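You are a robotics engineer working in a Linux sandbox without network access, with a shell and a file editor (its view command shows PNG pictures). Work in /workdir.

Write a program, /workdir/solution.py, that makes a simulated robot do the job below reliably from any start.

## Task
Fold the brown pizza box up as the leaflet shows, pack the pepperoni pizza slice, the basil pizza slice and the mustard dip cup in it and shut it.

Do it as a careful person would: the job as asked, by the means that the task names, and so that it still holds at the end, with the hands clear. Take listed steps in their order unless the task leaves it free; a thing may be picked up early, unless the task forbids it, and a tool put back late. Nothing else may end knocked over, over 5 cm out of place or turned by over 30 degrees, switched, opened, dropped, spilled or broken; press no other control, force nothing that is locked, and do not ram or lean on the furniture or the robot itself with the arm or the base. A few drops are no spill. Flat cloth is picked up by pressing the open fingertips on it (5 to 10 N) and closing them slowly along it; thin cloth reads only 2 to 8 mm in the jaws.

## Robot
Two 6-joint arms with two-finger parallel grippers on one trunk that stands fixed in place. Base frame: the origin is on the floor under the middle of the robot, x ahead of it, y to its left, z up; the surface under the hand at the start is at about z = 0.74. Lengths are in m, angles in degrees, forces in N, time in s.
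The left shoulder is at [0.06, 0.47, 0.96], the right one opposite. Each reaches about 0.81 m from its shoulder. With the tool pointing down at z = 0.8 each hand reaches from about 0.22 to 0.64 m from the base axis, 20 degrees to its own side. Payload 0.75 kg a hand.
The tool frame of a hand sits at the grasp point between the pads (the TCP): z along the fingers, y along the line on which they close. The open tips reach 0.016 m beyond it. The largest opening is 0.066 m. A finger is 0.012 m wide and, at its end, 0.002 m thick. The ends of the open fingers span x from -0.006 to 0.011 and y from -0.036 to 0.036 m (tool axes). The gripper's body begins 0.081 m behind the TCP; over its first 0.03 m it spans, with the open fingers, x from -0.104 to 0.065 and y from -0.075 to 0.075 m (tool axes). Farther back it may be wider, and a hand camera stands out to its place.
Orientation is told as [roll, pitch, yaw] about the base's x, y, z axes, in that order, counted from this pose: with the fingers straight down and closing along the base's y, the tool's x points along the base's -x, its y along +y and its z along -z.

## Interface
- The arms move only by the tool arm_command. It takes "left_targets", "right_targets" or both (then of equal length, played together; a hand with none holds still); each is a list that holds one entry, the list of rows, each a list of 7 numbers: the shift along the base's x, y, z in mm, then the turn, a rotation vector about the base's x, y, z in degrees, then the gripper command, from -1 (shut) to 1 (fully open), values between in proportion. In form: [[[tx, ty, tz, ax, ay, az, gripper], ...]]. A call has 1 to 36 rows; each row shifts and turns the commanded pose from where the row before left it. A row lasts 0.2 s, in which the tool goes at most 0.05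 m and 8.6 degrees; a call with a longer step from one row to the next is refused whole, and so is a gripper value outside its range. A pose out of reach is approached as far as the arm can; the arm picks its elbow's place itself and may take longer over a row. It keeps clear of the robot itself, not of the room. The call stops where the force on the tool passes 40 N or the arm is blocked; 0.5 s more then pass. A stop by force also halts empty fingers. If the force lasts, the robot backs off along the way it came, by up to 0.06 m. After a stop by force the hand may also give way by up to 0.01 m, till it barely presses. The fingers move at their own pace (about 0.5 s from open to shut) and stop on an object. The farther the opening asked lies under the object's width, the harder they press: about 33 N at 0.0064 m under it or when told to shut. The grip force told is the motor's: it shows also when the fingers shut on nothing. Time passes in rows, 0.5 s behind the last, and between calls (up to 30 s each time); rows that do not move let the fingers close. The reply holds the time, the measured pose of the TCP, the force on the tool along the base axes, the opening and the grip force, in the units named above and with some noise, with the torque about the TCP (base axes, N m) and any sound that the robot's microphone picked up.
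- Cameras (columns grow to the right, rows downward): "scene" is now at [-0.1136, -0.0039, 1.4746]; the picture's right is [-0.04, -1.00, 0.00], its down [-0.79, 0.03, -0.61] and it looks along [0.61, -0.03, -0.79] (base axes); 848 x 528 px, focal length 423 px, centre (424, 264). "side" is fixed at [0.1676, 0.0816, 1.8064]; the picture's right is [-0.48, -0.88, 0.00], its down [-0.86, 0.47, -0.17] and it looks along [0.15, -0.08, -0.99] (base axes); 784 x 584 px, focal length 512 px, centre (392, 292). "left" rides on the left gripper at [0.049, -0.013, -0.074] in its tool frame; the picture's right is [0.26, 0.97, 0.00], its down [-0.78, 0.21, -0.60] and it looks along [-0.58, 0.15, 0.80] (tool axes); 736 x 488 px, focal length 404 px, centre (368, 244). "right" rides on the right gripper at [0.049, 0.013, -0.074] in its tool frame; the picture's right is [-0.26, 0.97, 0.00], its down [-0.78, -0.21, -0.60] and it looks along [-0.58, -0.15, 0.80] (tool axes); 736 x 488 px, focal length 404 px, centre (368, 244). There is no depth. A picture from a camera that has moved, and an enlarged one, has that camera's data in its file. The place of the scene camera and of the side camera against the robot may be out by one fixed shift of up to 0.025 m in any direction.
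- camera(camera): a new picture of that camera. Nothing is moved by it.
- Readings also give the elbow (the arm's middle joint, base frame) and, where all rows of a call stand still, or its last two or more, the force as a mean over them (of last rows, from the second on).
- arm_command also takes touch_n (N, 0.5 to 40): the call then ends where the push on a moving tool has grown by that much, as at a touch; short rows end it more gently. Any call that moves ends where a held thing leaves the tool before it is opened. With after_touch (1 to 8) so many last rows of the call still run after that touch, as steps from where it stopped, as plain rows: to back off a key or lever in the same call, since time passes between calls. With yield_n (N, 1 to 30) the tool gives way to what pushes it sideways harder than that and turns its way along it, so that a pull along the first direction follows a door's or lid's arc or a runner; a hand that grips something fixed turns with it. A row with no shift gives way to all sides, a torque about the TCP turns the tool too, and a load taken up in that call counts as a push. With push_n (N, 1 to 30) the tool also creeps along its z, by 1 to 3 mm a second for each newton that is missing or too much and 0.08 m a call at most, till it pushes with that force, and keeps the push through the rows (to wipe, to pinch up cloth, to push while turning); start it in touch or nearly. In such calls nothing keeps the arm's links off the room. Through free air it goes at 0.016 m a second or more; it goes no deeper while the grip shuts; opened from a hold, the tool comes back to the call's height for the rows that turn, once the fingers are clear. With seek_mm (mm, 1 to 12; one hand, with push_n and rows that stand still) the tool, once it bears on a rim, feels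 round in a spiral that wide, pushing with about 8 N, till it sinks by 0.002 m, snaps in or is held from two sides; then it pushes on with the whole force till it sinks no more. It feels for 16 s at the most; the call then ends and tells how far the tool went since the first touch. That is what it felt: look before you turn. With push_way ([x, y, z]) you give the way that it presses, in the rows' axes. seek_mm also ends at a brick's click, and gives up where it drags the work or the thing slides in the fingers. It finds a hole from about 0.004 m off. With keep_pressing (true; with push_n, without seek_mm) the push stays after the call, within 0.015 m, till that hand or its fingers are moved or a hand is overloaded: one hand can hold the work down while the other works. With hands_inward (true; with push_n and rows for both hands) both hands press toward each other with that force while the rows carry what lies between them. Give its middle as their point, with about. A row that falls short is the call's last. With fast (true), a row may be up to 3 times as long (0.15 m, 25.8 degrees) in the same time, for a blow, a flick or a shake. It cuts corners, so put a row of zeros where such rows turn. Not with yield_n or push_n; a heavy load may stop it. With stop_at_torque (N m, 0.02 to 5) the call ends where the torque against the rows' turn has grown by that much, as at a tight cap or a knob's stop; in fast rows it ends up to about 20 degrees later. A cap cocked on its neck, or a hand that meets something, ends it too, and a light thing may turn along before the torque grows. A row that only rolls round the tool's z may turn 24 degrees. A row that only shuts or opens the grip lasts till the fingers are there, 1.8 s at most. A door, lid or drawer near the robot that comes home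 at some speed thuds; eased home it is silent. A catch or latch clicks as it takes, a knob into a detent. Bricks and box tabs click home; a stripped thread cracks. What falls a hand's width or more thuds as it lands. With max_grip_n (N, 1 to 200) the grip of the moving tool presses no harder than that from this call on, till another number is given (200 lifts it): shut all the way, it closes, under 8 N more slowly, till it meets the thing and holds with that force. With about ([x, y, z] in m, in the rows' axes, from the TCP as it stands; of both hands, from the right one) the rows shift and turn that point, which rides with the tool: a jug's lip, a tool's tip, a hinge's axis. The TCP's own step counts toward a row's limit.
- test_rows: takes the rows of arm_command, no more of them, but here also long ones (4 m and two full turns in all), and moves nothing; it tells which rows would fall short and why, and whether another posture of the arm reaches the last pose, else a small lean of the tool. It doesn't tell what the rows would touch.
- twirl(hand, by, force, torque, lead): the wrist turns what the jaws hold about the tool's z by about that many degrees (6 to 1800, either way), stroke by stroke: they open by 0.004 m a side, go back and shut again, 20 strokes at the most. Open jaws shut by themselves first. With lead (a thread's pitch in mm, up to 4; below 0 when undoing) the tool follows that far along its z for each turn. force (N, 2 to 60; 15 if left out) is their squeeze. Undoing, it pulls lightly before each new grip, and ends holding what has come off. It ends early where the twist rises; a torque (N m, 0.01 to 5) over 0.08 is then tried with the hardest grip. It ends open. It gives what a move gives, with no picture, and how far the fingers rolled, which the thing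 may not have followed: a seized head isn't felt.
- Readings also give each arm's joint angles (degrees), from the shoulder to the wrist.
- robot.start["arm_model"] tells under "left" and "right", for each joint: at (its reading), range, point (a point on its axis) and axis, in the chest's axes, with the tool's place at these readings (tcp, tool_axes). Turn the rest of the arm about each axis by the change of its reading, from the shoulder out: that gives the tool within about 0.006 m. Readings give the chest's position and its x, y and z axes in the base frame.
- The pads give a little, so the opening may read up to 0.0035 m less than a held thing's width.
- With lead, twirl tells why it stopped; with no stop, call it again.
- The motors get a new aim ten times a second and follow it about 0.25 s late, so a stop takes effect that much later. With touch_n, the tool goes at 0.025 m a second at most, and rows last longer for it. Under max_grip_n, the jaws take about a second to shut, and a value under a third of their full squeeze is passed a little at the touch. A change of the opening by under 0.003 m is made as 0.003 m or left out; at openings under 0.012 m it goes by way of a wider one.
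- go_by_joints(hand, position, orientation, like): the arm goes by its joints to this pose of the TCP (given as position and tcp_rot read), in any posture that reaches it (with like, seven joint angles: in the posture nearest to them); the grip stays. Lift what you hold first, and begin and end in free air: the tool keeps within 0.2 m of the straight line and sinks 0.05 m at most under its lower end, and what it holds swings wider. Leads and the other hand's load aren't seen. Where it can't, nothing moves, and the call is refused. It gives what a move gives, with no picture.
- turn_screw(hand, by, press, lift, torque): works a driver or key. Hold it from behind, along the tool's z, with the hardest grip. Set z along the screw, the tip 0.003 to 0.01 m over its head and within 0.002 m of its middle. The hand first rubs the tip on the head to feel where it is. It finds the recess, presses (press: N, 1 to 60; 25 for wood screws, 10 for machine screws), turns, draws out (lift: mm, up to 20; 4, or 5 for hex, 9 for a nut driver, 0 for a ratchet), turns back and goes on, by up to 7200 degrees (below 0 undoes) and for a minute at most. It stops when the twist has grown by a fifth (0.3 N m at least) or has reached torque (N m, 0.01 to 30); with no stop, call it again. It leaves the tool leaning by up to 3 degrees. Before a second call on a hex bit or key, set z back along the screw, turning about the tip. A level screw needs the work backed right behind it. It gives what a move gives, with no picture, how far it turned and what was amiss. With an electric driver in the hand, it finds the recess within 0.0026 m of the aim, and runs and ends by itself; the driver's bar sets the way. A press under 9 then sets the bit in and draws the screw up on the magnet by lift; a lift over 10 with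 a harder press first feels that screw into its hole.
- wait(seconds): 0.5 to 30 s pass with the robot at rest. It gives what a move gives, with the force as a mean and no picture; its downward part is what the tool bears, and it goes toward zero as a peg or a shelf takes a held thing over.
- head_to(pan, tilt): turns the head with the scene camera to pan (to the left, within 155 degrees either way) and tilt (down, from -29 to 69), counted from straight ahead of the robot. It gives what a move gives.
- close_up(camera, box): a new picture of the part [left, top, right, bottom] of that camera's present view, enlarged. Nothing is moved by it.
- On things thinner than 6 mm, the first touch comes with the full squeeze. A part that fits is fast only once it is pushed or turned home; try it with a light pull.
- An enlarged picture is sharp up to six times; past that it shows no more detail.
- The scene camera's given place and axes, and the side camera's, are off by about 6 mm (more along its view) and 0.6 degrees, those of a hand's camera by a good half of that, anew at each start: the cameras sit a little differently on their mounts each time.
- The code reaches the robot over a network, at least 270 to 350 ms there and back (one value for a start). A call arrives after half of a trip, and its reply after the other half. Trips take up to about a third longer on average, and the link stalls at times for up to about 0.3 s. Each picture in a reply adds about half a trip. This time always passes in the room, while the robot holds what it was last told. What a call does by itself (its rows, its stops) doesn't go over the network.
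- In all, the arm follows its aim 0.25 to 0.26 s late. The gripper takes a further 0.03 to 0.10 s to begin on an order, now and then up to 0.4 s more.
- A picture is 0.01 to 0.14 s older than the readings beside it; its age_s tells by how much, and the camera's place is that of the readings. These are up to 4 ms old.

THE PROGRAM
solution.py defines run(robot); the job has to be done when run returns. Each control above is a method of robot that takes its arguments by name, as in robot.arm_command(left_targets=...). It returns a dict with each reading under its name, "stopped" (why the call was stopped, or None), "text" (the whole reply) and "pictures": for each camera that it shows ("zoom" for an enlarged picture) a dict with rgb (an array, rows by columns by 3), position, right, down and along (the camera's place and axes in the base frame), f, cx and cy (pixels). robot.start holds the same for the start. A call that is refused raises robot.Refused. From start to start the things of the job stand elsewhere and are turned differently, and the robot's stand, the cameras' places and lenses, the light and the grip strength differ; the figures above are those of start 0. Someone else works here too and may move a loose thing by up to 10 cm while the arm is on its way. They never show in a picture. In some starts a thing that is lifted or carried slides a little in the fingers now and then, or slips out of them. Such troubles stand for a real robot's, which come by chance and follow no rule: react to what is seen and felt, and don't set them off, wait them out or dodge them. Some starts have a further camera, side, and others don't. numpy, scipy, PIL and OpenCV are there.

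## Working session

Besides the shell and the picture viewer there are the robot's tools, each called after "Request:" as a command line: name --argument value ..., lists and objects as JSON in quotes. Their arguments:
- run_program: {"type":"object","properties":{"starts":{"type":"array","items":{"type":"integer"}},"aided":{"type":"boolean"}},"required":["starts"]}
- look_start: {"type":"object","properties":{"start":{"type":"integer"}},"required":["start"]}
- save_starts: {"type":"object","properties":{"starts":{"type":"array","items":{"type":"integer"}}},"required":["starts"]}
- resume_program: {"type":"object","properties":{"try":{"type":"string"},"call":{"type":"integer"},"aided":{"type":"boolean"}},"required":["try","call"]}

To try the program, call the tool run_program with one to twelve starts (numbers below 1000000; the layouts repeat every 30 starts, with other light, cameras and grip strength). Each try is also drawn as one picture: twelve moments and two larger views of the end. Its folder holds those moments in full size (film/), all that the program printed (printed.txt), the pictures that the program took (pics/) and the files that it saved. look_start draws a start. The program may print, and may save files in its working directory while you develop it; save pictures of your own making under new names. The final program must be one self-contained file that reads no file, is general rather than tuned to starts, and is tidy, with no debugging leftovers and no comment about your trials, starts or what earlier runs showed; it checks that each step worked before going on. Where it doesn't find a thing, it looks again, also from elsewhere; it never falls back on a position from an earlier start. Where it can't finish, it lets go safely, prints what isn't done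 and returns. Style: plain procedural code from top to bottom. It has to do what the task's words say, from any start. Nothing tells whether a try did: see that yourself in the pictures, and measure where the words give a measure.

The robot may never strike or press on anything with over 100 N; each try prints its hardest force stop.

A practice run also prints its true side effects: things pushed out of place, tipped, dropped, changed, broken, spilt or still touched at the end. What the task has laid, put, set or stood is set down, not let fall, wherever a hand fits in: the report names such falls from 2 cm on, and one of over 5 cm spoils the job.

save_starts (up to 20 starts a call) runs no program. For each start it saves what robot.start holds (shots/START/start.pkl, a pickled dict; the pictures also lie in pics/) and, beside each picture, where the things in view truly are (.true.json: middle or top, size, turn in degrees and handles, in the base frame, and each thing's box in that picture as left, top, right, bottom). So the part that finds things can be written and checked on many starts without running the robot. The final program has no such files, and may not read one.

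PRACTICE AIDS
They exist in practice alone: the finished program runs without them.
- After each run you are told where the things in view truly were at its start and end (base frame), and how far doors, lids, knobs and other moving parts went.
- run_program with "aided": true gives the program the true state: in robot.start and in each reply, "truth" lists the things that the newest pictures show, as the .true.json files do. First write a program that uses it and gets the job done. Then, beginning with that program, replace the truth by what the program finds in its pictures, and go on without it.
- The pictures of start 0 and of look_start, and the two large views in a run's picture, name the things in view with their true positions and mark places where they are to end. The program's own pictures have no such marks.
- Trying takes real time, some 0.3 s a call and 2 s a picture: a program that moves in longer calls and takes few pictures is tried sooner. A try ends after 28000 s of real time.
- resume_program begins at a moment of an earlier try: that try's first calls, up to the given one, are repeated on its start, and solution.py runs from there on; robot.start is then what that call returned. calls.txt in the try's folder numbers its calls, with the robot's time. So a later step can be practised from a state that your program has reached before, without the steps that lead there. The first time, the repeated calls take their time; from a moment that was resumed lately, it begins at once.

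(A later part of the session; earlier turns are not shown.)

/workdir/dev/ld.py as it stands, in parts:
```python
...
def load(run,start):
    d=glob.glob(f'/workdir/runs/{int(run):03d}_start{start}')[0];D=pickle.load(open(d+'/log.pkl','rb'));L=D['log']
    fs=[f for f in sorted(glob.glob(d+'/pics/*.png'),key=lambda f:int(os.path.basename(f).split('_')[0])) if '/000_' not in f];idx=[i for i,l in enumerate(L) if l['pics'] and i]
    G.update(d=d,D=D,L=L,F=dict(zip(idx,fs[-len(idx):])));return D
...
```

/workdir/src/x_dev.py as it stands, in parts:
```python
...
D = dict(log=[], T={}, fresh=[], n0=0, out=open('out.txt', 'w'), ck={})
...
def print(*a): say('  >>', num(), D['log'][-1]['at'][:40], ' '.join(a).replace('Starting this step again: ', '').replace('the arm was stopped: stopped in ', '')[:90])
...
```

```bash
cd /workdir && cat src/d_items.py src/e_box.py
```

```text
# ---------------------------------------------------------------- the slices and the cup

SLICES = ('pepperoni slice', 'basil slice')
CUP = 'dip cup'
ITEMS = (*SLICES, CUP)
FOOD_GRIP = 4
CARRY_HEIGHT = 36
WALL_CLEARANCE = 59


def from_above(view, image, height):
    """An image of the view, redrawn from above at a height with one pixel for each mm."""
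    x, y = np.meshgrid(np.arange(150.0, 900), np.arange(-700.0, 700))
    pixels = project(view, np.dstack([x, y, np.full(x.shape, TABLE_Z + height)])).astype(np.float32)
    return cv2.remap(image, pixels, None, cv2.INTER_LINEAR)


def patches(image, levels, size, fill):
    """Patches of a size that stand out at one of the levels: misfit, centre, heading and outline, the best last."""
    found = []
    for level in levels:
        for contour in cv2.findContours((image > level).astype(np.uint8), cv2.RETR_LIST, cv2.CHAIN_APPROX_SIMPLE)[0]:
            centre, sides, a = cv2.minAreaRect(contour)
            misfit, outline = np.abs(np.sort(sides) - size).max(), cv2.convexHull(contour)
            if misfit < 4 and abs(cv2.contourArea(outline) / np.prod(sides) - fill) < 0.06:
                found.append((misfit, np.array([centre[0] + 150, centre[1] - 700, TABLE_Z]),
                              a + 90 * (sides[1] > sides[0]), outline))
    return sorted(found, key=lambda patch: -patch[0])


def spot_items(view):
    """The items in a view, by the cheese on a slice and by the label inside the cup's white rim."""
    found = {}
    red, green, blue = cv2.split(view['rgb'])
    cheese = from_above(view, green * (view['warmth'] > WARM), 20)
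    redness = from_above(view, (red - green) / (red + green + 10), 20)
    for _, centre, heading, outline in patches(cheese, np.geomspace(60, 230, 16), (44, 97), 0.96):
        inside = cv2.fillConvexPoly(np.zeros(cheese.shape, np.uint8), outline, 1) > 0
        low, middle, high = np.percentile(redness[inside], [4, 35, 85])
        if high - low > 0.08:
            found[SLICES[int(middle - low > high - middle)]] = dict(centre=centre, heading=heading)
    ring = np.array([swung(X, Y, a) for a in range(0, 360, 30)])
    for _, centre, _, _ in patches(from_above(view, view['warmth'], 29), np.arange(0.1, 0.7, 0.05), (40, 40), 0.79):
        label, rim = (sample(blue, project(view, centre + 29 * Z + radius * ring)) for radius in (14, 23))
        if np.percentile(rim, 20) > 1.3 * np.median(label):
            found[CUP] = dict(centre=centre, heading=0.0)
    return found


def look_round(centre, half):
    return spot_items(scene_view(centre + half * np.array([X + Y, X - Y, Y - X, -X - Y])))


def survey():
    """Look the table over for the items."""
    S['items'] = {}
    for y in (420, -420, 0):
        S['items'].update(look_round(np.array([470, y, TABLE_Z]), 260))


def find_item(name):
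    """Look for an item where it was last seen, then all over the table with the arms out of the way."""
    for attempt in range(4):
        if attempt == 2:
            park(*HANDS)
        if attempt > 0 or name not in S['items']:
            survey()
        found = look_round(S['items'][name]['centre'], 130) if name in S['items'] else {}
        S['items'].update(found)
        if name in found:
            return found[name]
    raise LookupError(f'the {name} was not found')


def strain(hand, waypoints):
    """How awkward the worst of these waypoints is for the arm; over 1 is out of its range."""
    worst = 0
    for waypoint in waypoints:
        q, miss = aim(hand, waypoint)[3:]
        worst = max(worst, miss, (80 - q[2]) / 55, abs(q[3]) / 110, (60 - q[4]) / 40, (q[4] - 70) / 50, abs(q[5]) / 165)
    return worst


def grip_pose(name, centre, heading, grip, lift=0, **more):
    """The waypoint for fingers that hold an item; grip is their pitch, their roll and their way round."""
    pitch, roll, way = grip
    along = turn(Z, heading) @ leaning(pitch, roll)
    held_at, overlap = (26, 15) if name == CUP else (12, 6 - 0.25 * abs(roll))
    return base_pose(centre + (held_at + lift) * Z + overlap * along, along, way * turn(Z, heading) @ Y, **more)


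def choose_grip(hand, name, goal, headings, pitches, rolls):
    """The easiest way to take an item and lay it at the goal: its heading at both ends and the grip."""
    item, options = S['items'][name], []
    for pitch, roll in sorted(((p, r) for p in pitches for r in rolls), key=lambda g: g[0] + 3 * abs(g[1])):
        for start in item['heading'] + np.arange(0, 360, 45 if name == CUP else 180):
            for end in [start + (heading - start + 180) % 360 - 180 for heading in headings] or [start]:
                for grip in ((pitch, roll, 1), (pitch, roll, -1)):
                    way = [grip_pose(name, item['centre'] + t * (goal - item['centre']), start + t * (end - start),
                                     grip, CARRY_HEIGHT * t) for t in (0, 1, 0.33, 0.67)]
                    if strain(hand, way[:2]) < 1:
                        options.append((max(0.75, strain(hand, way)) + abs(end - start) / 900, start, end, grip))
        if options and min(options)[0] < 0.9:
            break
    if not options or min(options)[0] > 1.2:
        raise RuntimeError(f'the {name} is out of reach')
    return min(options)[1:]


def holds_item(hand):
    return 40 < read_gap(hand) < 58


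def pick_up(hand, name, goal, *choices):
    """Come over an item, look at it once more and close on it. Returns its heading at the goal and the grip."""
    centre = S['items'][name]['centre']
    start, end, grip = choose_grip(hand, name, goal, *choices)
    move({hand: grip_pose(name, centre, start, grip, 75, gap=OPEN)}, free=True)
    item = find_item(name)
    twist = 0 if name == CUP else (item['heading'] - start + 90) % 180 - 90
    if length(item['centre'] - centre) > 6 or abs(twist) > 6:
        raise RuntimeError(f'the {name} has moved')
    over, near, down, up = (grip_pose(name, item['centre'], start + twist, grip, lift)
                            for lift in (75, 32, 0, CARRY_HEIGHT))
    move({hand: [over, dict(near, pace=20)]}, free=True)
    move({hand: [dict(near, rows=2), dict(down, pace=10)]}, free=True)
    move({hand: [down, dict(gap=0), dict(rows=4)]}, max_grip_n=FOOD_GRIP)
    S['load'] = hand, name, item['centre'], start + twist, grip
    carry(hand, name, [dict(up, pace=15)])
    return end, grip


def carry(hand, name, waypoints, **options):
    move({hand: waypoints}, free=True, **options)
    if not holds_item(hand):
        raise RuntimeError(f'the {name} is not in the fingers')


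def set_down(hand, name, goal, heading, grip, gap=OPEN):
    """Lower the held item, open the jaws and draw the fingers out."""
    near, down = (grip_pose(name, goal, heading, grip, lift) for lift in (8, 0))
    carry(hand, name, [dict(near, pace=15)])
    move({hand: [near, dict(down, pace=5), dict(rows=1), dict(gap=gap, rows=3)]})
    S['load'] = None
    move({hand: dict(shift=-80 * down['axes'][:, 2], pace=20)}, free=True)


def put_back():
    """Lay an item that is still in the fingers down where it was taken."""
    load, S['load'] = S['load'], None
    if load and holds_item(load[0]):
        hand = load[0]
        move({hand: [dict(shift=(WALL_CLEARANCE + 6 - tip(hand)[2]) * Z, gap=0),
                     grip_pose(*load[1:], WALL_CLEARANCE)]}, free=True)
        set_down(*load)


def shift_item(hand, name, goal):
    """Move an item to a place on the table or on the flat card."""
    heading, grip = pick_up(hand, name, goal, [], (0, 15, 30, 45), (0, 8, -8, 15, -15))
    start = S['items'][name]['centre']
    corner = np.array([goal[0], start[1], TABLE_Z] if goal[0] < start[0] else [start[0], goal[1], TABLE_Z])
    carry(hand, name, [grip_pose(name, place, heading, grip, CARRY_HEIGHT) for place in (corner, goal)])
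    set_down(hand, name, goal, heading, grip)
    park(hand)
    S['items'][name]['centre'] = goal * [1, 1, 0] + TABLE_Z * Z


def item_outline(name, centre):
    """Points round an item's base, were it to lie at this centre."""
    corners = np.array([(x, y, 0) for x in (-1, -0.5, 0, 0.5, 1) for y in (-1, 1)]) * [26 if name == CUP else 52.5, 26, 0]
    return centre + corners @ turn(Z, S['items'][name]['heading']).T


def distance_between(points, area):
    hull = cv2.convexHull(np.float32(area)[:, :2].copy())
    return min(-cv2.pointPolygonTest(hull, (float(x), float(y)), True) for x, y, _ in points)


def free_place(name, side, area):
    """A place for an item on one side of the table, with room round it and outside an area."""
    def merit(place):
        outline = item_outline(name, place)
        room = min(distance_between(outline, area), outline[:, 0].min() - S['table edge'],
                   outline[:, 1].min() - S['table ends'][0], S['table ends'][1] - outline[:, 1].max(),
                   *[distance_between(outline, item_outline(other, item['centre'])) - 10
                     for other, item in S['items'].items() if other != name])
        return min(room, 45) - length(place - S['items'][name]['centre']) / 50

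    return max((np.array([x, side * y, TABLE_Z]) for x in range(340, 561, 20) for y in range(380, 561, 20)), key=merit)


def clear_away(name, area):
    """Have the nearer hand lay an item clear of an area, unless it lies so and within easy reach."""
    for _ in range(8):
        centre = find_item(name)['centre']
        hand = HANDS[int(centre[1] < 0)]
        easy = length(centre[:2] - [60, 470 * SIGN[hand]]) < 545 and abs(centre[1]) > 250
        if easy and distance_between(item_outline(name, centre), area) > 20:
            return
        try_to(shift_item, hand, name, free_place(name, SIGN[hand], area))
    raise LookupError(f'the {name} could not be laid aside')


def fetch(name, area):
    """Bring an item to the front hand's side; from the other side it is handed on by way of the middle."""
    for _ in range(8):
        y = find_item(name)['centre'][1] * S['mirror']
        if y > 250:
            return clear_away(name, area)
        if y < -50:
            try_to(shift_item, S['lid hand'], name, np.array([max(350, S['origin'][0] - 60), 0, TABLE_Z + 3]))
        else:
            try_to(shift_item, S['front hand'], name, free_place(name, S['mirror'], area))
    raise LookupError(f'the {name} could not be fetched')


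# ---------------------------------------------------------------- keeping track of the box, holding and moving it

SIDES = {'near': -1, 'far': 1}
HOME = (370, 15)


def station(side):
    """Where the box has to lie for work on its near or its far side; y counts towards the front hand."""
    return (max(395, S['table edge'] + 160), 40) if side == 'near' else (max(345, S['table edge'] + 70), 100)


def work_area():
    """The corners of the part of the table that the card and the fingers use while folding."""
    return np.array([(x + dx, (y + dy) * S['mirror'], TABLE_Z) for x, y in (station('near'), station('far'), HOME)
                     for dx, dy in ((-150, 215), (150, 215), (-150, -340), (150, -340), (-70, -410), (70, -410))])


def card_mask(view, folds):
    return silhouette([project(view, to_world(points)) for points in card_points(folds)], view['warmth'].shape) > 0


def scan_fold(view, name):
    """Set a fold to the angle whose silhouette covers most card and least table, or else keep it."""
    evidence = (view['warmth'] > WARM).astype(int) - (view['warmth'] < COLD)
    scores = {a: evidence[card_mask(view, dict(S['folds'], **{name: a}))].sum() - 3 * abs(a - S['folds'][name])
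              for a in [S['folds'][name], *range(-40 * ('ear' in name), 110, 5)]}
    S['folds'][name] = max(scores, key=scores.get)


def locate(*hinges):
    """Measure where the box lies and how far the named panels stand. Returns how far it has moved."""
    before, ends = (S['origin'], S['yaw'], dict(S['folds'])), to_world(np.array([-100 * Y, 100 * Y]))
    for _ in range(3):
        view = card_view()
        for scanned in (False, True):
            for name in hinges if scanned else ():
                scan_fold(view, name)
            x, _, count = fit_card(view, [10, 10, FIXED, FIXED, FIXED, 3] + [8] * len(hinges), hinges)
            S['origin'], S['yaw'] = S['origin'] + x[:3] * [1, 1, 0], S['yaw'] + x[5]
            S['folds'].update({name: S['folds'][name] + a for name, a in zip(hinges, x[6:])})
        if count > 50 and (view['warmth'][card_mask(view, S['folds'])] < COLD).mean() < 0.05:
            return max(map(length, to_world(np.array([-100 * Y, 100 * Y])) - ends))
        _, S['origin'], S['yaw'] = search_card(scene_view(), before[1] + np.arange(-45, 46, 3))
    S['origin'], S['yaw'], S['folds'] = before
    raise RuntimeError('the box was not found')


def confirm_place(*hinges):
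    if locate(*hinges) > 10:
        raise RuntimeError('the box has moved')


def grounded(waypoint):
    """The waypoint raised so that the fingertip's lower corner lies at its height."""
    return shifted(waypoint, 6 * abs(waypoint['axes'][2, 0]) * Z)


def pressing(spot, bearing, lean, way=1):
    """Both open fingertips on the card, with the hand leaning towards a bearing from X."""
    back = swung(X, Y, bearing)
    return grounded(pose([*spot, 3], swung(-Z, -back, lean), way * np.sign(back[1]) * np.cross(back, Z), gap=OPEN))


def press(waypoints, force):
    """Come over the card, see that it hasn't moved, and press it down with each of these hands."""
    move({hand: [shifted(w, 110 * Z), shifted(w, 20 * Z)] for hand, w in waypoints.items()}, free=True)
    confirm_place()
    move({hand: [shifted(w, 12 * Z), shifted(w, 4 * Z, pace=4), shifted(w, -Z, pace=3),
                 shifted(w, -Z, force=-force * Z, rows=2)] for hand, w in waypoints.items()})


def hold(role, spot, force, way=1):
    """Hold the box's floor down with one hand, so that the other can work."""
    press({S[role]: pressing(spot, 90 if role == 'front hand' else -90, 29, way)}, force)
    S['holder'] = S[role], force
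    locate()


def work(hand, waypoints, rows=2, **options):
    """Move a hand by so many rows a waypoint while the holding hand braces against its push."""
    holder, force = S['holder']
    waypoints = [dict(dict(rows=rows), **waypoint) for waypoint in waypoints]
    braces = [dict(force=w.get('force', Z) * [-0.5, -0.5, 0] - force * Z, rows=w['rows']) for w in waypoints]
    move({hand: waypoints, holder: braces}, pace=99, **options)


def let_go():
    """Ease off, lift the hands clear and park them; a holding hand goes last."""
    holder, S['holder'] = S['holder'] and S['holder'][0], None
    for hands in ([hand for hand in HANDS if hand != holder], [holder] if holder else []):
        if hands:
            move({hand: [dict(shift=Z, rows=2, gap=max(S[hand]['gap'], 30)),
                         dict(shift=max(0, 130 - tip(hand)[2]) * Z, pace=25), dict(parked(hand), pace=45)]
                  for hand in hands}, free=True)


def try_to(step, *arguments):
    """Do a step and pass on its verdict; where it goes wrong, say why and free the hands."""
    try:
        return step(*arguments)
    except (RuntimeError, S['robot'].Refused) as trouble:
        print(f'Starting this step again: {trouble}.')
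        free_hands()


def free_hands():
    for _ in range(3):
        try:
            put_back()
            return let_go()
        except (RuntimeError, S['robot'].Refused) as trouble:
            print(f'While freeing the hands: {trouble}.')


def dragged(waypoint, shift, twist):
    step = turn(Z, twist)
    return dict(waypoint, p=step @ waypoint['p'] + shift, axes=step @ waypoint['axes'])


def drag(shift, twist):
    """Slide and turn the card a little, with a hand on its floor and one on its lid."""
    spots = {S['front hand']: [20] + [120, 170] * int(S['folds']['far front ear'] < 20),
             S['lid hand']: [-200, -250, -300]}
    waypoints = {}
    for hand, ys in spots.items():
        side = 1 if hand == S['front hand'] else -1
        options = [pressing((0, y), side * bearing, lean)
                   for lean, bearing in ((12, 90), (25, 90), (25, 125), (36, 125)) for y in ys]
        costs = [max(0.75, strain(hand, [w, dragged(w, shift, twist), shifted(w, 110 * Z)]))
                 + (to_world(w['p'])[0] < S['table edge'] + 40) for w in options]
        if min(costs) < 1:
            waypoints[hand] = options[np.argmin(costs)]
    if not waypoints:
        raise RuntimeError('the box is out of reach')
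    if len(waypoints) == 1 and (length(shift) > 30 or S['lid hand'] in waypoints):
        twist = 0
    corners = np.concatenate(card_points(S['folds']), 1)[0]
    swept = to_world(np.r_[corners, corners @ turn(Z, twist).T + shift])
    for name, item in list(S['items'].items()):
        if distance_between(item_outline(name, item['centre']), swept) < 15:
            clear_away(name, np.r_[swept, work_area()])
    press(waypoints, 9)
    paths = {}
    for hand, waypoint in waypoints.items():
        start = placed(waypoint, tip(hand) - Z)
        lead = dragged(start, shift, twist)['p'] - start['p']
        force = 4.5 * lead / max(5, length(lead)) - 9 * Z
        paths[hand] = [dict(dragged(start, t * shift, t * twist), force=force, rows=4) for t in (0.25, 0.5, 0.75, 1)]
    move(paths)
    ends = {hand: placed(path[-1], tip(hand), rows=2) for hand, path in paths.items()}
    move({hand: [dict(end, force=-9 * Z), dict(end, force=0 * Z)] for hand, end in ends.items()})
    S['origin'], S['yaw'] = to_world(shift), S['yaw'] + twist * S['mirror']


def tow(shift, twist):
    """Slide and turn the box a little, holding it by its locked front wall."""
    hand = S['front hand']
    grip = min((pose([0, 95.5, 33], -Z, way * Y) for way in (1, -1)),
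               key=lambda w: strain(hand, [w, dragged(w, shift, twist)]))
    move({hand: [shifted(grip, 110 * Z, gap=50), shifted(grip, 40 * Z)]}, free=True)
    confirm_place()
    move({hand: [dict(grip, pace=15), dict(gap=0), dict(rows=4)]}, max_grip_n=15)
    move({hand: [dragged(grip, t * shift, t * twist) for t in (0.25, 0.5, 0.75, 1)] + [dict(gap=40, rows=3)]}, pace=12)
    S['origin'], S['yaw'] = to_world(shift), S['yaw'] + twist * S['mirror']


def bring(x, y):
    """Bring the box to a place where the hands reach what is to be done."""
    goal = np.array([x, y * S['mirror'], TABLE_Z])
    for attempt in range(7):
        locate()
        distance = length(goal - S['origin'])
        if distance < 10 + 2 * attempt and abs(S['yaw']) < 4 + attempt:
            return
        slide = tow if S['locked'] else drag
        slide(to_box(goal) * 110 / max(110, distance), -np.clip(S['yaw'], -30, 30) * S['mirror'])
        let_go()
    raise RuntimeError('the box could not be moved into place')
```

```bash
cd /workdir && cat src/f_fold.py src/x_dev.py; cat mk mkr o
```

```text
# ---------------------------------------------------------------- folding

def astride(out, tilt, edge, lean, skew, way=1):
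    """An open hand over a panel's edge, with the outer finger lower than the inner by a tilt.

    The hand leans along the edge and is skewed, so that only a corner of that finger meets the card.
    """
    outward = swung(out, edge, skew)
    across, along = swung(outward, -Z, tilt), swung(-Z, -outward, tilt)
    sideways = np.cross(across, along)
    return pose(0 * Z, swung(along, -sideways * np.sign(sideways @ edge), lean), way * across, finger=way, gap=OPEN)


def engage(hand, edge, out, grip, push):
    """Set the outer fingertip on the table beside a panel's edge and push it against that edge."""
    down = grounded(placed(grip, edge + 6 * out))
    move({hand: [shifted(down, max(25, min(70, tip(hand)[2])) * Z), shifted(down, 8 * Z)]}, free=True)
    work(hand, [shifted(down, 4 * Z, rows=1), shifted(down, -Z), shifted(down, -Z, force=-5 * Z, rows=1)])
    against = placed(grip, edge + out + min(down['p'][2], tip(hand)[2]) * Z)
    work(hand, [dict(against, force=-6 * out - 3 * Z), dict(against, force=-push * out - (3 + 3 * (out[0] > 0)) * Z)])


def prise(hand, name, hinge, out, width, grip, push, lift, top):
    """Raise a flat panel by friction on its cut edge, till it stays off the table and a finger fits under it."""
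    def arc(a, push=0, lift=0):
        radial = swung(out, Z, a)
        return placed(grip, pivot + width * radial, force=min(a / 13, 1) * lift * swung(Z, -out, a) - push * radial)

    angles = [0, 0.3, 0.7, 1.5, 2.5, *range(4, top + 1, 2)] if width > 200 else [0, 1, *range(3, top + 1, 3)]
    for _ in range(10):
        if S['folds'][name] > 4:
            return
        engage(hand, hinge + width * out, out, grip, push)
        pivot = tip(hand) - width * out
        work(hand, [arc(a, push, lift) for a in angles], 1)
        work(hand, [arc(top)] + [shifted(arc(top * (1 - t * width / 460)), 16 * t * out) for t in (0.3, 0.6, 1)])
        locate(name)
    if S['folds'][name] <= 4:
        raise RuntimeError(f'the {name} could not be lifted off the table')


def fold_side(side):
    """Fold a side wall well past upright and hold it there, so that it springs back to upright."""
    hand, name, s = S['front hand'], side + ' side', SIDES[side]
    out, tilt, lean = s * X, 7.5 - s / 2, 9 + s
    bring(*station(side))
    hold('lid hand', (-22 * s, -15), 17.5)
    prise(hand, name, 94 * out + 5 * Y, out, 48, astride(out, tilt, Y, lean, 10, -s), 10.5 - s / 2, 4.5, 27)
    grip, hinge = astride(out, tilt + 3, Y, lean, 0, -s), 94 * out + 60 * Y + 1.5 * Z
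    engage(hand, 142 * out + 60 * Y, out, grip, 6)

    def arc(a, strength=1):
        upright, overlap = np.interp(a, [70, 85], [0, 1]), np.interp(a, [50, 80, 130], [8, 10, 12])
        p = hinge + (48 - overlap * upright) * swung(out, Z, a) - 1.5 * swung(Z, -out, a)
        force = strength * np.interp(a, [12, 25, 60], [7, 8, 5.5]) * swung(-out, Z, min(15, 90 - a))
        return placed(grip, p + overlap * (1 - upright) * grip['axes'][:, 2], force=force)

    work(hand, [arc(a) for a in (*range(14, 47, 4), *range(50, 76, 5), *np.linspace(80, 135, 8))], 1)
    for strength in np.arange(1, 4.1, 0.3):
        reached = tip(hand) - hinge
        if angle(reached[2], reached @ out) > 149 - s:
            break
        work(hand, [arc(154, strength)], 1)
    work(hand, [arc(152, strength - 1)], 1)
    pause(24 - 6 * s)
    work(hand, [arc(135)] + [arc(130 - 65 * t, 1 - t) for t in np.linspace(0, 1, 6)], 1)
    let_go()
    splayed = {f'{side} front ear': -25, f'{side} back ear': -25}
    S['folds'].update({name: 87, **splayed})
    locate(name, *splayed)
    S['folds'][name] = min(S['folds'][name], 88)
    return S['folds'][name] > 78


def pinch_and_bend(hand, approach, bend, seconds, back, retreat, force):
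    """Pinch a small panel, bend it along the waypoints, hold it and ease it back. Tells whether it stayed pinched."""
    move({hand: [*approach, dict(bend[0], gap=approach[-1]['gap'], pace=15)]}, free=True)
    move({hand: dict(bend[0], gap=0, rows=3)}, max_grip_n=force)
    move({hand: bend[1:]}, spin=8.4)
    if seconds:
        pause(seconds)
    pinched = read_gap(hand) > 1
    move({hand: back + retreat}, free=True, spin=8.4)
    let_go()
    return pinched


def fold_ear(side, end):
    """Turn an ear of a side wall in across the box."""
    name, s, e = f'{side} {end} ear', SIDES[side], 1 if end == 'front' else -1
    if end == 'front':
        bring(*(station(side) if side == 'far' else (372, 70)))
        hold('lid hand', (0, -25), 12)
    else:
        bring(*HOME)
        hold('front hand', (0, 25), 12, -1)
    up, inward = swung(s * X, Z, S['folds'][side + ' side']), swung(Z, -s * X, S['folds'][side + ' side'])
    hinge = np.array([94 * s, 95.5 * e, 1.5])
    bend = [pose(hinge + 32 * up + 44 * swung(e * Y, inward, a), -up, swung(-e * inward, Y, a))
            for a in np.linspace(-4, 163, 22)]
    splayed = 44 * sin(np.clip(S['folds'][name], -40, 0)) * inward
    approach = [shifted(bend[0], height * Z + splayed, gap=50, pace=pace) for height, pace in ((45, 35), (0, 15))]
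    pinched = pinch_and_bend(S['front hand' if end == 'front' else 'lid hand'], approach, bend, 0, bend[:11:-1],
                             [dict(bend[12], gap=30, rows=2), dict(shift=50 * Z)], 15)
    S['folds'][name] = 86
    locate(name)
    return pinched and S['folds'][name] > 60


def fold_front():
    """Raise the front wall, roll its inner half over the ears and press the tabs home."""
    hand, hinge = S['front hand'], 99 * Y + 1.5 * Z
    bring(*HOME)
    hold('lid hand', (0, -30), 14)
    prise(hand, 'front wall', 99 * Y, Y, 100.7, astride(Y, 8, X, 3, 6), 8, 2, 30)
    grip = astride(Y, 10, X, 3, 0)
    engage(hand, 197 * Y, Y, grip, 3)

    def arc(a, strength=1):
        upright = np.interp(a, [65, 85], [0, 1])
        p = hinge + (100.7 - 15 * upright) * swung(Y, Z, a) - 1.5 * swung(Z, -Y, a)
        force = strength * np.interp(a, [25, 60], [4, 2.2]) * swung(-Y, Z, min(15, 90 - a))
        return placed(grip, p + 12 * (1 - upright) * grip['axes'][:, 2], force=force, gap=np.interp(a, [50, 90], [OPEN, 30]))

    def between(inner, outer, force=(0, 0)):
        span = np.array([0, *outer]) - [0, *inner]
        return pose([0, *inner], np.cross(span, X), span, finger=-1, gap=length(span) - 2, force=np.array([0, *force]))

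    def behind(y, z, force=(0, 0)):
        return between((y, z), (y + 49, z - 34), force)

    def pinching(lean, height, gap=0):
        return pose([0, 95.5, height], leaning(0, lean), Y, gap=gap, force=-2 * Z)

    work(hand, [arc(a) for a in (*range(9, 46, 4), *range(50, 91, 5))], 1)
    work(hand, [arc(70, 0.5), arc(55, 0.2), arc(40, 0), shifted(arc(40, 0), 12 * Y)])
    move({hand: [dict(shift=10 * Y + 45 * Z), behind(195, 105), behind(192, 58)]}, free=True, max_grip_n=200)
    work(hand, [behind(99 + 88 * cos(a), 2 + 88 * sin(a), (-1.5, 0.5)) for a in range(45, 91, 5)], 1)
    S['clicks'] = 0
    work(hand, [between((82, 83), (130, 50), (-1, -1)), between((70, 70), (112, 38), (-1, -2)),
                between((66, 57), (106, 33), (-1, -3.5)), between((66, 44), (102, 28), (-1, -5)),
                between((66, 32), (101, 24), (-1, -5))], 4)
    for _ in range(4):
        for push in (2, 4, 6, 8, 10):
            work(hand, [between((72, 12), (101, 12), (-1, -push))], 4)
            height = tip(hand)[2]
            if height < 13:
                break
        work(hand, [pinching(lean, height) for lean in (0, 0, 0, 8, 16, 8, 0, -8, 0)], 3)
        work(hand, [pinching(0, height, 30)], 3)
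        if S['clicks'] >= 2:
            break
    seat = pose([0, 96, 51], -Z, X, gap=OPEN)
    move({hand: [dict(shift=70 * Z), shifted(seat, 30 * Z), shifted(seat, 8 * Z)]}, free=True)
    move({hand: [shifted(seat, 2 * Z, rows=2), dict(seat, force=-15 * Z, rows=3), dict(rows=3, force=-15 * Z)]})
    move({hand: dict(seat, rows=2)})
    let_go()
    S['folds'].update({'front wall': 90, 'wall top': 90, 'inner wall': 90})
    locate('front wall')
    S['locked'] = S['folds']['front wall'] > 80
    return S['locked']


def rising(a):
    """The direction from a hinge of the lid towards the flap, when that part is raised by a."""
    return swung(-Y, Z, a)


def on_lid(wall, lid, distance):
    """The point at a distance from the lid's hinge, with the back wall and the lid folded so far."""
    return -99 * Y + 1.5 * Z + 48 * rising(wall) + distance * rising(wall + lid)


def lid_angles():
    return S['folds']['back wall'], S['folds']['lid']


def fold_back():
    """Raise the back wall with the lid and hold it upright, to break in both creases."""
    hand, width = S['lid hand'], 275.5
    bring(*HOME)
    hold('front hand', (0, 25), 10, -1)
    if S['folds']['back wall'] < 10:
        prise(hand, 'lid', -99 * Y, -Y, width, astride(-Y, 8, X, 3, 6, -1), 5, 1, 34)
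        grip = astride(-Y, 20, X, 3, 0, -1)

        def arc(a):
            upright = np.interp(a, [45, 75], [0, 1])
            p = -99 * Y + 1.5 * Z + (width - 18 * upright) * rising(a) - 1.5 * rising(a + 90)
            return placed(grip, p + 14 * (1 - upright) * grip['axes'][:, 2], force=rising(a + 90) + 2 * (1 - upright) * Y)

        move({hand: [dict(shift=-25 * Y), placed(grip, -(111 + width) * Y + 2 * Z)]}, free=True)
        work(hand, [arc(a) for a in (*range(4, 46, 3), *range(48, 97, 3))], 1)
        pause(10)
        work(hand, [arc(a) for a in range(92, 55, -4)] + [shifted(arc(52), -25 * Y, force=0 * Z, rows=3)], 1)
        move({hand: dict(shift=50 * Z)}, free=True)
        S['folds'].update({'back wall': 31, 'lid': 12})
        locate('back wall', 'lid')
    if S['folds']['back wall'] < 10:
        return False

    def behind(wall, lid, clear=0):
        p = on_lid(wall, lid, 188) + 22 * rising(wall + lid + 4) - (clear + 2) * rising(wall + lid + 90)
        return pose(p, leaning(0, -25), Y, finger=1, gap=30)

    wall, lid = lid_angles()
    way = [behind(wall + (90 - wall) * t, lid + (24 - lid) * t) for t in np.linspace(0.1, 1, 10)]
    way += [behind(90, a) for a in (30, 35, 40)]
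    move({hand: [shifted(behind(wall, lid, 30), 40 * Z - 20 * Y), behind(wall, lid, 30), behind(wall, lid, 5)]}, free=True)
    move({hand: way})
    pause(10)
    move({hand: way[:0:-1] + [shifted(way[0], 70 * Z - 10 * Y)]}, free=True)
    let_go()
    S['folds'].update({'back wall': 41, 'lid': 17})
    locate('back wall', 'lid')
    return sum(lid_angles()) > 45


def hold_for_lid():
    bring(*HOME)
    hold('front hand', (0, 25), 17)
    locate('back wall', 'lid')
    return lid_angles()


def fold_wing(side):
    """Fold one of the lid's wings in."""
    wall, lid = hold_for_lid()
    name, out, up, inward = side + ' wing', SIDES[side] * X, rising(wall + lid), rising(wall + lid + 90)
    hinge = on_lid(wall, lid, 159) + 89.5 * out
    bend = [pose(hinge + 28 * swung(out, inward, a), swung(-up, -swung(out, inward, a), np.interp(a, [50, 130], [0, 35])),
                 swung(inward, -out, a)) for a in np.linspace(0, 150, 21)]
    pinched = pinch_and_bend(S['lid hand'], [shifted(bend[0], d * up, gap=46) for d in (110, 30)], bend, 10, bend[:11:-1],
                             [dict(bend[12], gap=24, rows=2), shifted(bend[12], 100 * up + 15 * inward)], 200)
    S['folds'][name] = 88
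    locate('back wall', 'lid', name)
    return pinched and S['folds'][name] > 60


def fold_flap():
    """Fold the lid's front flap in."""
    def sweep(*stages):
        steps = [np.linspace(a, b, int(np.abs(np.subtract(b, a)).sum() / 9) + 2)[1:] for a, b in zip(stages, stages[1:])]
        return [grip(*stage) for stage in np.concatenate(steps)]

    def grip(wall, lid, flap, skew):
        out = rising(wall + lid + flap)
        return pose(on_lid(wall, lid, 188) + 17 * out, swung(-out, X, skew), rising(wall + lid + flap + 90))

    wall, lid = hold_for_lid()
    start, top = (wall, lid, S['folds']['flap'], 5), (24, 6, 130, 25)
    bend, back = [grip(*start)] + sweep(start, (wall, lid, 60, 20), top), sweep(top, (44, 18, 70, 25))
    retreat = [dict(back[-1], gap=50, rows=2), shifted(back[-1], 50 * rising(132)),
               shifted(bend[0], 110 * rising(wall + lid) + 40 * Z, gap=OPEN)]
    pinched = pinch_and_bend(S['lid hand'], [shifted(bend[0], 70 * rising(sum(start[:3])), gap=60)], bend, 8, back, retreat, 200)
    S['folds'].update({'back wall': 32, 'lid': 16, 'flap': 74})
    locate('back wall', 'lid', 'flap')
    return pinched and S['folds']['flap'] > 55


# ======== development hooks
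import pickle, copy, time, traceback, base64, zlib, builtins
np.set_printoptions(suppress=True, precision=1, linewidth=220)
D = dict(log=[], T={}, fresh=[], n0=0, out=open('out.txt', 'w'), ck={})
def say(*a): D['out'].write(' '.join(map(str, a)) + '\n'); D['out'].flush()
def print(*a): say('  >>', num(), D['log'][-1]['at'][:40], ' '.join(a).replace('Starting this step again: ', '').replace('the arm was stopped: stopped in ', '')[:90])
def I(v): return '(' + ' '.join('%.0f' % x for x in v) + ')'
def short(n): return ''.join(w[0] for w in n.replace('brown pizza box', '').replace('lid left','L').replace('lid right','R').split()) or 'box'
def snap():
    s = {k: copy.deepcopy(v) for k, v in S.items() if k not in ('robot', 'reply', 'scene')}
    if 'scene' in S: s['scene'] = {k: (v if k not in ('rgb', 'warmth') else v.shape) for k, v in S['scene'].items()}
    return s
def record(name, k, r):
    D['fresh'] = []
    for t in r.get('truth', []): D['T'][short(t['name'])] = t; D['fresh'].append(short(t['name']))
    D['log'].append(dict(name=name, k={a: b for a, b in k.items() if 'targets' not in a}, r={a: b for a, b in r.items() if a not in ('pictures', 'text')},
                         at='<'.join('%s:%d' % (f.name, f.lineno) for f in traceback.extract_stack()[::-1] if f.name not in ('record', '<lambda>', 'send', 'move', 'work'))[:70],
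                         tips={h: (S[h]['finger'], S[h]['q'].copy(), S[h]['force'].copy()) for h in HANDS if h in S and 'q' in S[h]},
                         pics={c: {a: b for a, b in p.items() if a != 'rgb'} for c, p in (r.get('pictures') or {}).items()}, S=snap() if r.get('pictures') else None))
    for l in r.get('text', '').split('\n') if name in ('arm_command', 'wait') else ():
        if l and not l.startswith(('clock', 'left_', 'right_', 'left joints', 'right joints', 'chest', 'head pan', 'stops so far', 'stopped in')): say('   TXT', num(), D['log'][-1]['at'].split('<')[0], l[:64])
    return r
def num(): return '#%d' % (len(D['log']) - 1 + D['n0'])
class Proxy:
    def __init__(me, robot): me.robot = robot; me.start = record('start', {}, robot.start); me.Refused = getattr(robot, 'Refused', OSError)
    def __getattr__(me, name): return lambda **k: record(name, k, getattr(me.robot, name)(**k))
def dump(): pickle.dump({k: v for k, v in D.items() if k != 'out'}, open('log.pkl', 'wb'))
def angles(): return ' '.join('%s=%.0f' % (k, t['now']) for k, t in D['T'].items() if abs(t.get('now', 0)) > 2 and abs(t['now'] - D.setdefault('shown', {}).get(k, 0)) > 1.5 and not D['shown'].update({k: t['now']}))
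def boxerr():
    b = D['T'].get('box')
    if not b or 'floor0' not in D: return ''
    return 'err%s %.1f' % (I((S['origin'] - np.array(b['centre']) * 1000 - D['floor0'][0])[:2]), (S['yaw'] - b['yaw'] - D['floor0'][1] + 90) % 180 - 90)
def restore(robot, blob):
    n, s, reply, extra = pickle.loads(zlib.decompress(base64.b64decode(blob))); D['n0'] = n; D.update(extra)
    S.clear(); S.update(clicks=0, load=None, locked=False); S.update(s); S.update(robot=robot, reply=reply); S['scene'].update({k: np.zeros(S['scene'][k]) for k in ('rgb', 'warmth')})
FIRST, LAST, BLOB = 0, 99, None
def run(robot):
    robot = Proxy(robot)
    try:
        restore(robot, BLOB) if BLOB else connect(robot)
        for number, (name, step, *arguments) in list(enumerate(STEPS))[FIRST:LAST + 2]:
            D['ck'][number] = (len(D['log']) - 1 + D['n0'], snap(), {k: v for k, v in S['reply'].items() if k not in ('pictures', 'truth', 'text')}, {k: copy.deepcopy(D[k]) for k in ('T', 'floor0', 'shown') if k in D})
            if number > LAST: break
            for k in range(TRIES):
                f0 = dict(S['folds']); ok = try_to(step, *arguments)
                if number == 0 and 'box' in D['T']: D['floor0'] = (S['origin'] - np.array(D['T']['box']['centre']) * 1000, S['yaw'] - D['T']['box']['yaw'])
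                say(number, name.replace('fold the ', '')[:18], 'ok' if ok else 'FAIL', num(), '%.0fs' % S['reply']['clock'], I([*S['origin'][:2], S['yaw']]), boxerr(),
                    '| seen', *['%s=%.0f' % (short(n), a) for n, a in S['folds'].items() if abs(a - f0[n]) > 2], '| true', angles())
                if ok: break
            else: break
    except Exception: say(traceback.format_exc()[-700:])
    say('END', num(), S['reply']['clock']); dump()
TRIES = 2
#!/bin/bash
cd /workdir; cat src/[a-w]_*.py src/x_dev.py "$@" > solution.py
#!/usr/bin/env python3
# mkr RUN START STEP [LAST] [extra.py]: build a solution that resumes at a step
import sys,glob,pickle,zlib,base64,subprocess
run,start,step=map(int,sys.argv[1:4]);last=int(sys.argv[4]) if len(sys.argv)>4 else 99
d=glob.glob(f'/workdir/runs/{run:03d}_start{start}*')[0];ck=pickle.load(open(d+'/log.pkl','rb'))['ck'][step]
open('/tmp/res.py','w').write(f"FIRST,LAST,BLOB={step},{last},{base64.b64encode(zlib.compress(pickle.dumps(ck)))!r}\n")
subprocess.run(['/workdir/mk','/tmp/res.py',*sys.argv[5:]]);print('try',d.split('/')[-1],'call',ck[0])
#!/bin/bash
n=${1:-$(ls -d /workdir/runs/*/ | tail -1 | xargs basename | cut -c1-3)}
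for d in /workdir/runs/${n}_${2:+start$2}*/; do echo "== $(basename $d)"; cat $d/out.txt; done
```

```bash
cd /workdir && cat dev/ld.py | head -40; cat > dev/gr.py <<'E'
import sys,glob,pickle
for run in sys.argv[1:]:
  for d in sorted(glob.glob(f'runs/{run}_start*')):
    try: D=pickle.load(open(d+'/log.pkl','rb'))
    except Exception as e: continue
    out=[]
    L=D['log']
    for i,e in enumerate(L):
        if e['name']=='arm_command' and e['k'].get('max_grip_n')==4:
            r=e['r']; h='left' if r['left_grip_width']<r['right_grip_width'] else 'right'
            n=L[i+1]['r'] if i+1<len(L) else r
            out.append('%d%s %.1f/%.1f>%.1f/%.1f'%(i,h[0],r[h+'_grip_width']*1000,r[h+'_grip_force'],n[h+'_grip_width']*1000,n[h+'_grip_force']))
    if out: print(d[5:],' | '.join(out))
E
python3 dev/gr.py 05[0-9] 06[0-3] | cut -c1-330
```

```text
# offline access to a run: load(run,start) -> log; state(i) restores S as it was at call i and returns the view
import sys,pickle,glob,os,copy,numpy as np
open('/tmp/sol.py','w').write(''.join(open(f).read() for f in sorted(glob.glob('/workdir/src/[a-w]_*.py'))));sys.path.insert(0,'/tmp')
import sol
from sol import *
np.set_printoptions(suppress=True,precision=2,linewidth=200)
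G={}
def load(run,start):
    d=glob.glob(f'/workdir/runs/{int(run):03d}_start{start}')[0];D=pickle.load(open(d+'/log.pkl','rb'));L=D['log']
    fs=[f for f in sorted(glob.glob(d+'/pics/*.png'),key=lambda f:int(os.path.basename(f).split('_')[0])) if '/000_' not in f];idx=[i for i,l in enumerate(L) if l['pics'] and i]
    G.update(d=d,D=D,L=L,F=dict(zip(idx,fs[-len(idx):])));return D
def reply(i):
    l=G['L'][i];c=next(iter(l['pics']));return dict(l['r'],pictures={c:dict(l['pics'][c],rgb=cv2.imread(G['F'][i])[...,::-1])})
def state(i):
    l=G['L'][i];S.clear();S.update(copy.deepcopy(l['S']));S['reply']=[m['r'] for m in G['L'][:i+1] if 'left_position' in m['r']][-1]
    if 'scene' in S: S['scene']['warmth']=np.zeros(S['scene']['warmth'])
    v=picture(l['k']['camera'],reply(i))
    if l['k']['camera']=='scene' and 'scene' in S: v.update(at=S['scene']['at'],axes=S['scene']['axes'])
    return v
def truth(i):
    T={}
    for l in G['L'][:i+1]:
        for t in l['r'].get('truth',[]): T[''.join(w[0] for w in t['name'].replace('brown pizza box','').split()) or 'box']=t
    return T
def overlay(v,fn=None):
    o=np.ascontiguousarray(v['rgb'][...,::-1]).astype('u1')
    for p in card_points(S['folds']): cv2.polylines(o,[np.round(project(v,to_world(p[1]))*8).astype('i4')],True,(0,255,0),1,16,3)
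    if fn: cv2.imwrite(fn,o)
    return oTraceback (most recent call last):
  File "/workdir/dev/gr.py", line 7, in <module>
    L=D['log']
      ~^^^^^^^
TypeError: list indices must be integers or slices, not str
```

```bash
cd /workdir && sed -i "s/    L=D\['log'\]/    L=D['log'] if isinstance(D,dict) else []/" dev/gr.py && python3 dev/gr.py 050 051 052 053 054 055 056 057 058 059 060 061 062 063 | cut -c1-330; ls runs | tail -40 | tr '\n' ' '
```

```text
054_start1 44l 44.4/4.3>44.7/3.7 | 54l 45.5/3.4>45.5/3.6 | 64r 0.0/0.0>66.0/0.1 | 71r 50.2/5.0>50.2/4.7 | 89l 44.4/4.2>33.9/0.1 | 100l 44.4/3.7>44.9/4.0 | 110r 48.0/5.5>48.0/5.3
054_start10 44l 46.4/2.6>46.4/2.9
054_start13 44l 45.2/2.4>45.2/2.8 | 54l 47.6/3.9>20.3/0.0 | 69r 48.1/4.1>48.1/3.9 | 89l 46.5/2.2>44.7/2.7 | 99l 45.2/2.2>45.2/2.6
054_start5 44l 46.1/2.9>45.8/2.6 | 54l 45.4/2.4>45.8/3.4 | 64r 48.3/4.3>48.3/4.9 | 82l 45.8/3.0>45.8/2.7 | 92l 46.1/3.2>46.1/2.4 | 102r 49.0/5.8>49.0/6.0
054_start7 44l 42.8/5.1>42.8/4.9 | 54l 0.0/0.0>66.0/0.2 | 62r 49.2/4.8>49.0/4.6
054_start8 44l 46.6/2.7>46.6/2.2 | 54l 46.1/3.0>46.0/3.1 | 64r 47.8/4.6>47.8/4.2 | 102l 46.4/2.8>46.4/2.2 | 112l 46.3/2.6>46.2/2.3 | 122r 47.4/3.9>47.4/4.2
055_start0 53l 42.7/5.6>42.6/4.2 | 73r 47.2/5.2>47.2/5.2 | 85l 46.9/5.7>46.9/4.9
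055_start1 61r 48.8/2.4>48.8/2.6 | 73l 47.3/4.6>47.3/3.8
055_start11 45l 45.9/2.8>45.9/2.6 | 81r 48.8/3.2>48.8/3.2 | 93l 47.5/5.5>47.2/5.2
055_start18 45r 48.4/4.3>48.4/3.8 | 73l 42.5/8.6>41.7/5.0 | 87l 41.7/10.0>41.3/4.7 | 105r 47.6/5.7>47.6/6.0 | 117l 48.0/4.4>47.6/4.3
055_start3 52l 46.6/3.6>46.2/2.8 | 83l 46.1/3.1>45.9/2.9 | 95r 46.1/4.0>45.6/3.1 | 109l 45.8/3.0>45.8/3.3 | 121r 46.2/2.7>46.2/2.6
055_start7 45r 48.8/2.6>48.8/1.8 | 75l 42.4/12.1>40.4/5.7 | 93r 48.8/5.8>48.8/5.2 | 105l 46.6/5.1>46.6/4.6
056_start0 73r 47.5/5.6>47.5/6.5 | 85l 46.7/5.0>46.7/4.3 | 337l 42.6/4.8>42.5/4.4 | 355l 43.5/2.9>43.5/3.6 | 373l 47.0/5.2>47.0/4.1
056_start11 45l 45.2/3.2>45.2/3.4 | 81r 48.8/2.6>48.8/2.9 | 93l 47.2/5.5>47.2/4.5 | 348l 46.2/2.4>46.2/3.3 | 366l 45.5/3.5>45.2/3.2 | 384l 47.2/4.4>47.2/4.9
056_start3 52l 46.1/2.4>45.9/2.8 | 83l 46.1/3.3>45.9/3.1 | 95r 46.1/3.2>45.9/3.4 | 109l 46.6/3.1>46.6/2.3 | 121r 46.9/3.1>46.6/2.4
063_start1 68r 48.2/4.4>48.2/4.1 | 80l 46.6/3.1>46.6/3.7 | 339l 45.8/3.0>45.8/3.2 | 358l 44.4/4.4>44.4/4.5 | 377l 48.2/4.8>48.2/4.8
063_start13 55l 45.8/7.0>44.7/3.0 | 73r 48.1/4.7>48.1/4.4 | 85l 47.3/3.4>47.3/3.3 | 342l 45.2/5.8>44.7/2.8 | 361l 45.5/2.5>45.2/2.5 | 389l 47.6/4.2>47.6/4.0
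063_start18 45r 48.4/4.8>48.4/5.3 | 73l 42.9/4.4>43.3/5.2 | 87l 43.3/6.1>42.9/4.9 | 105r 48.4/3.7>48.4/3.7 | 117l 47.2/6.2>47.2/5.7 | 401l 43.3/6.0>42.9/5.2 | 420l 43.3/4.8>43.3/4.6 | 439l 47.6/3.5>47.6/3.5
063_start3 52l 46.6/2.4>46.6/2.6 | 83l 46.1/3.0>45.9/2.8 | 95r 47.0/2.4>46.2/2.6 | 109l 45.9/2.9>45.8/3.2 | 121r 45.8/3.4>45.8/3.0 | 397r 46.1/3.0>46.1/3.0 | 416r 45.9/2.6>46.1/2.8 | 435r 48.2/4.1>48.2/4.2
063_start6 63l 46.2/2.7>46.2/2.5 | 75r 45.4/3.3>45.4/2.9 | 89l 45.9/3.0>46.2/3.2 | 101r 46.2/2.7>46.2/2.9 | 376r 46.2/2.8>45.9/2.9 | 395r 43.5/9.4>43.7/5.1 | 414r 48.3/3.9>48.3/3.4
063_start7 45r 49.0/3.1>49.0/3.4 | 75l 42.3/14.4>39.9/5.1
044_start0 045_start0 046_start0 047_start0 048_start0 049_start0 050_start0 051_start0 052_start0 053_start0 053_start10 053_start3 053_start8 054_start1 054_start10 054_start13 054_start5 054_start7 054_start8 055_start0 055_start1 055_start11 055_start18 055_start3 055_start7 056_start0 056_start11 056_start3 057_start3 058_start3 059_start3 060_start3 061_start3 062_start3 063_start1 063_start13 063_start18 063_start3 063_start6 063_start7 
```

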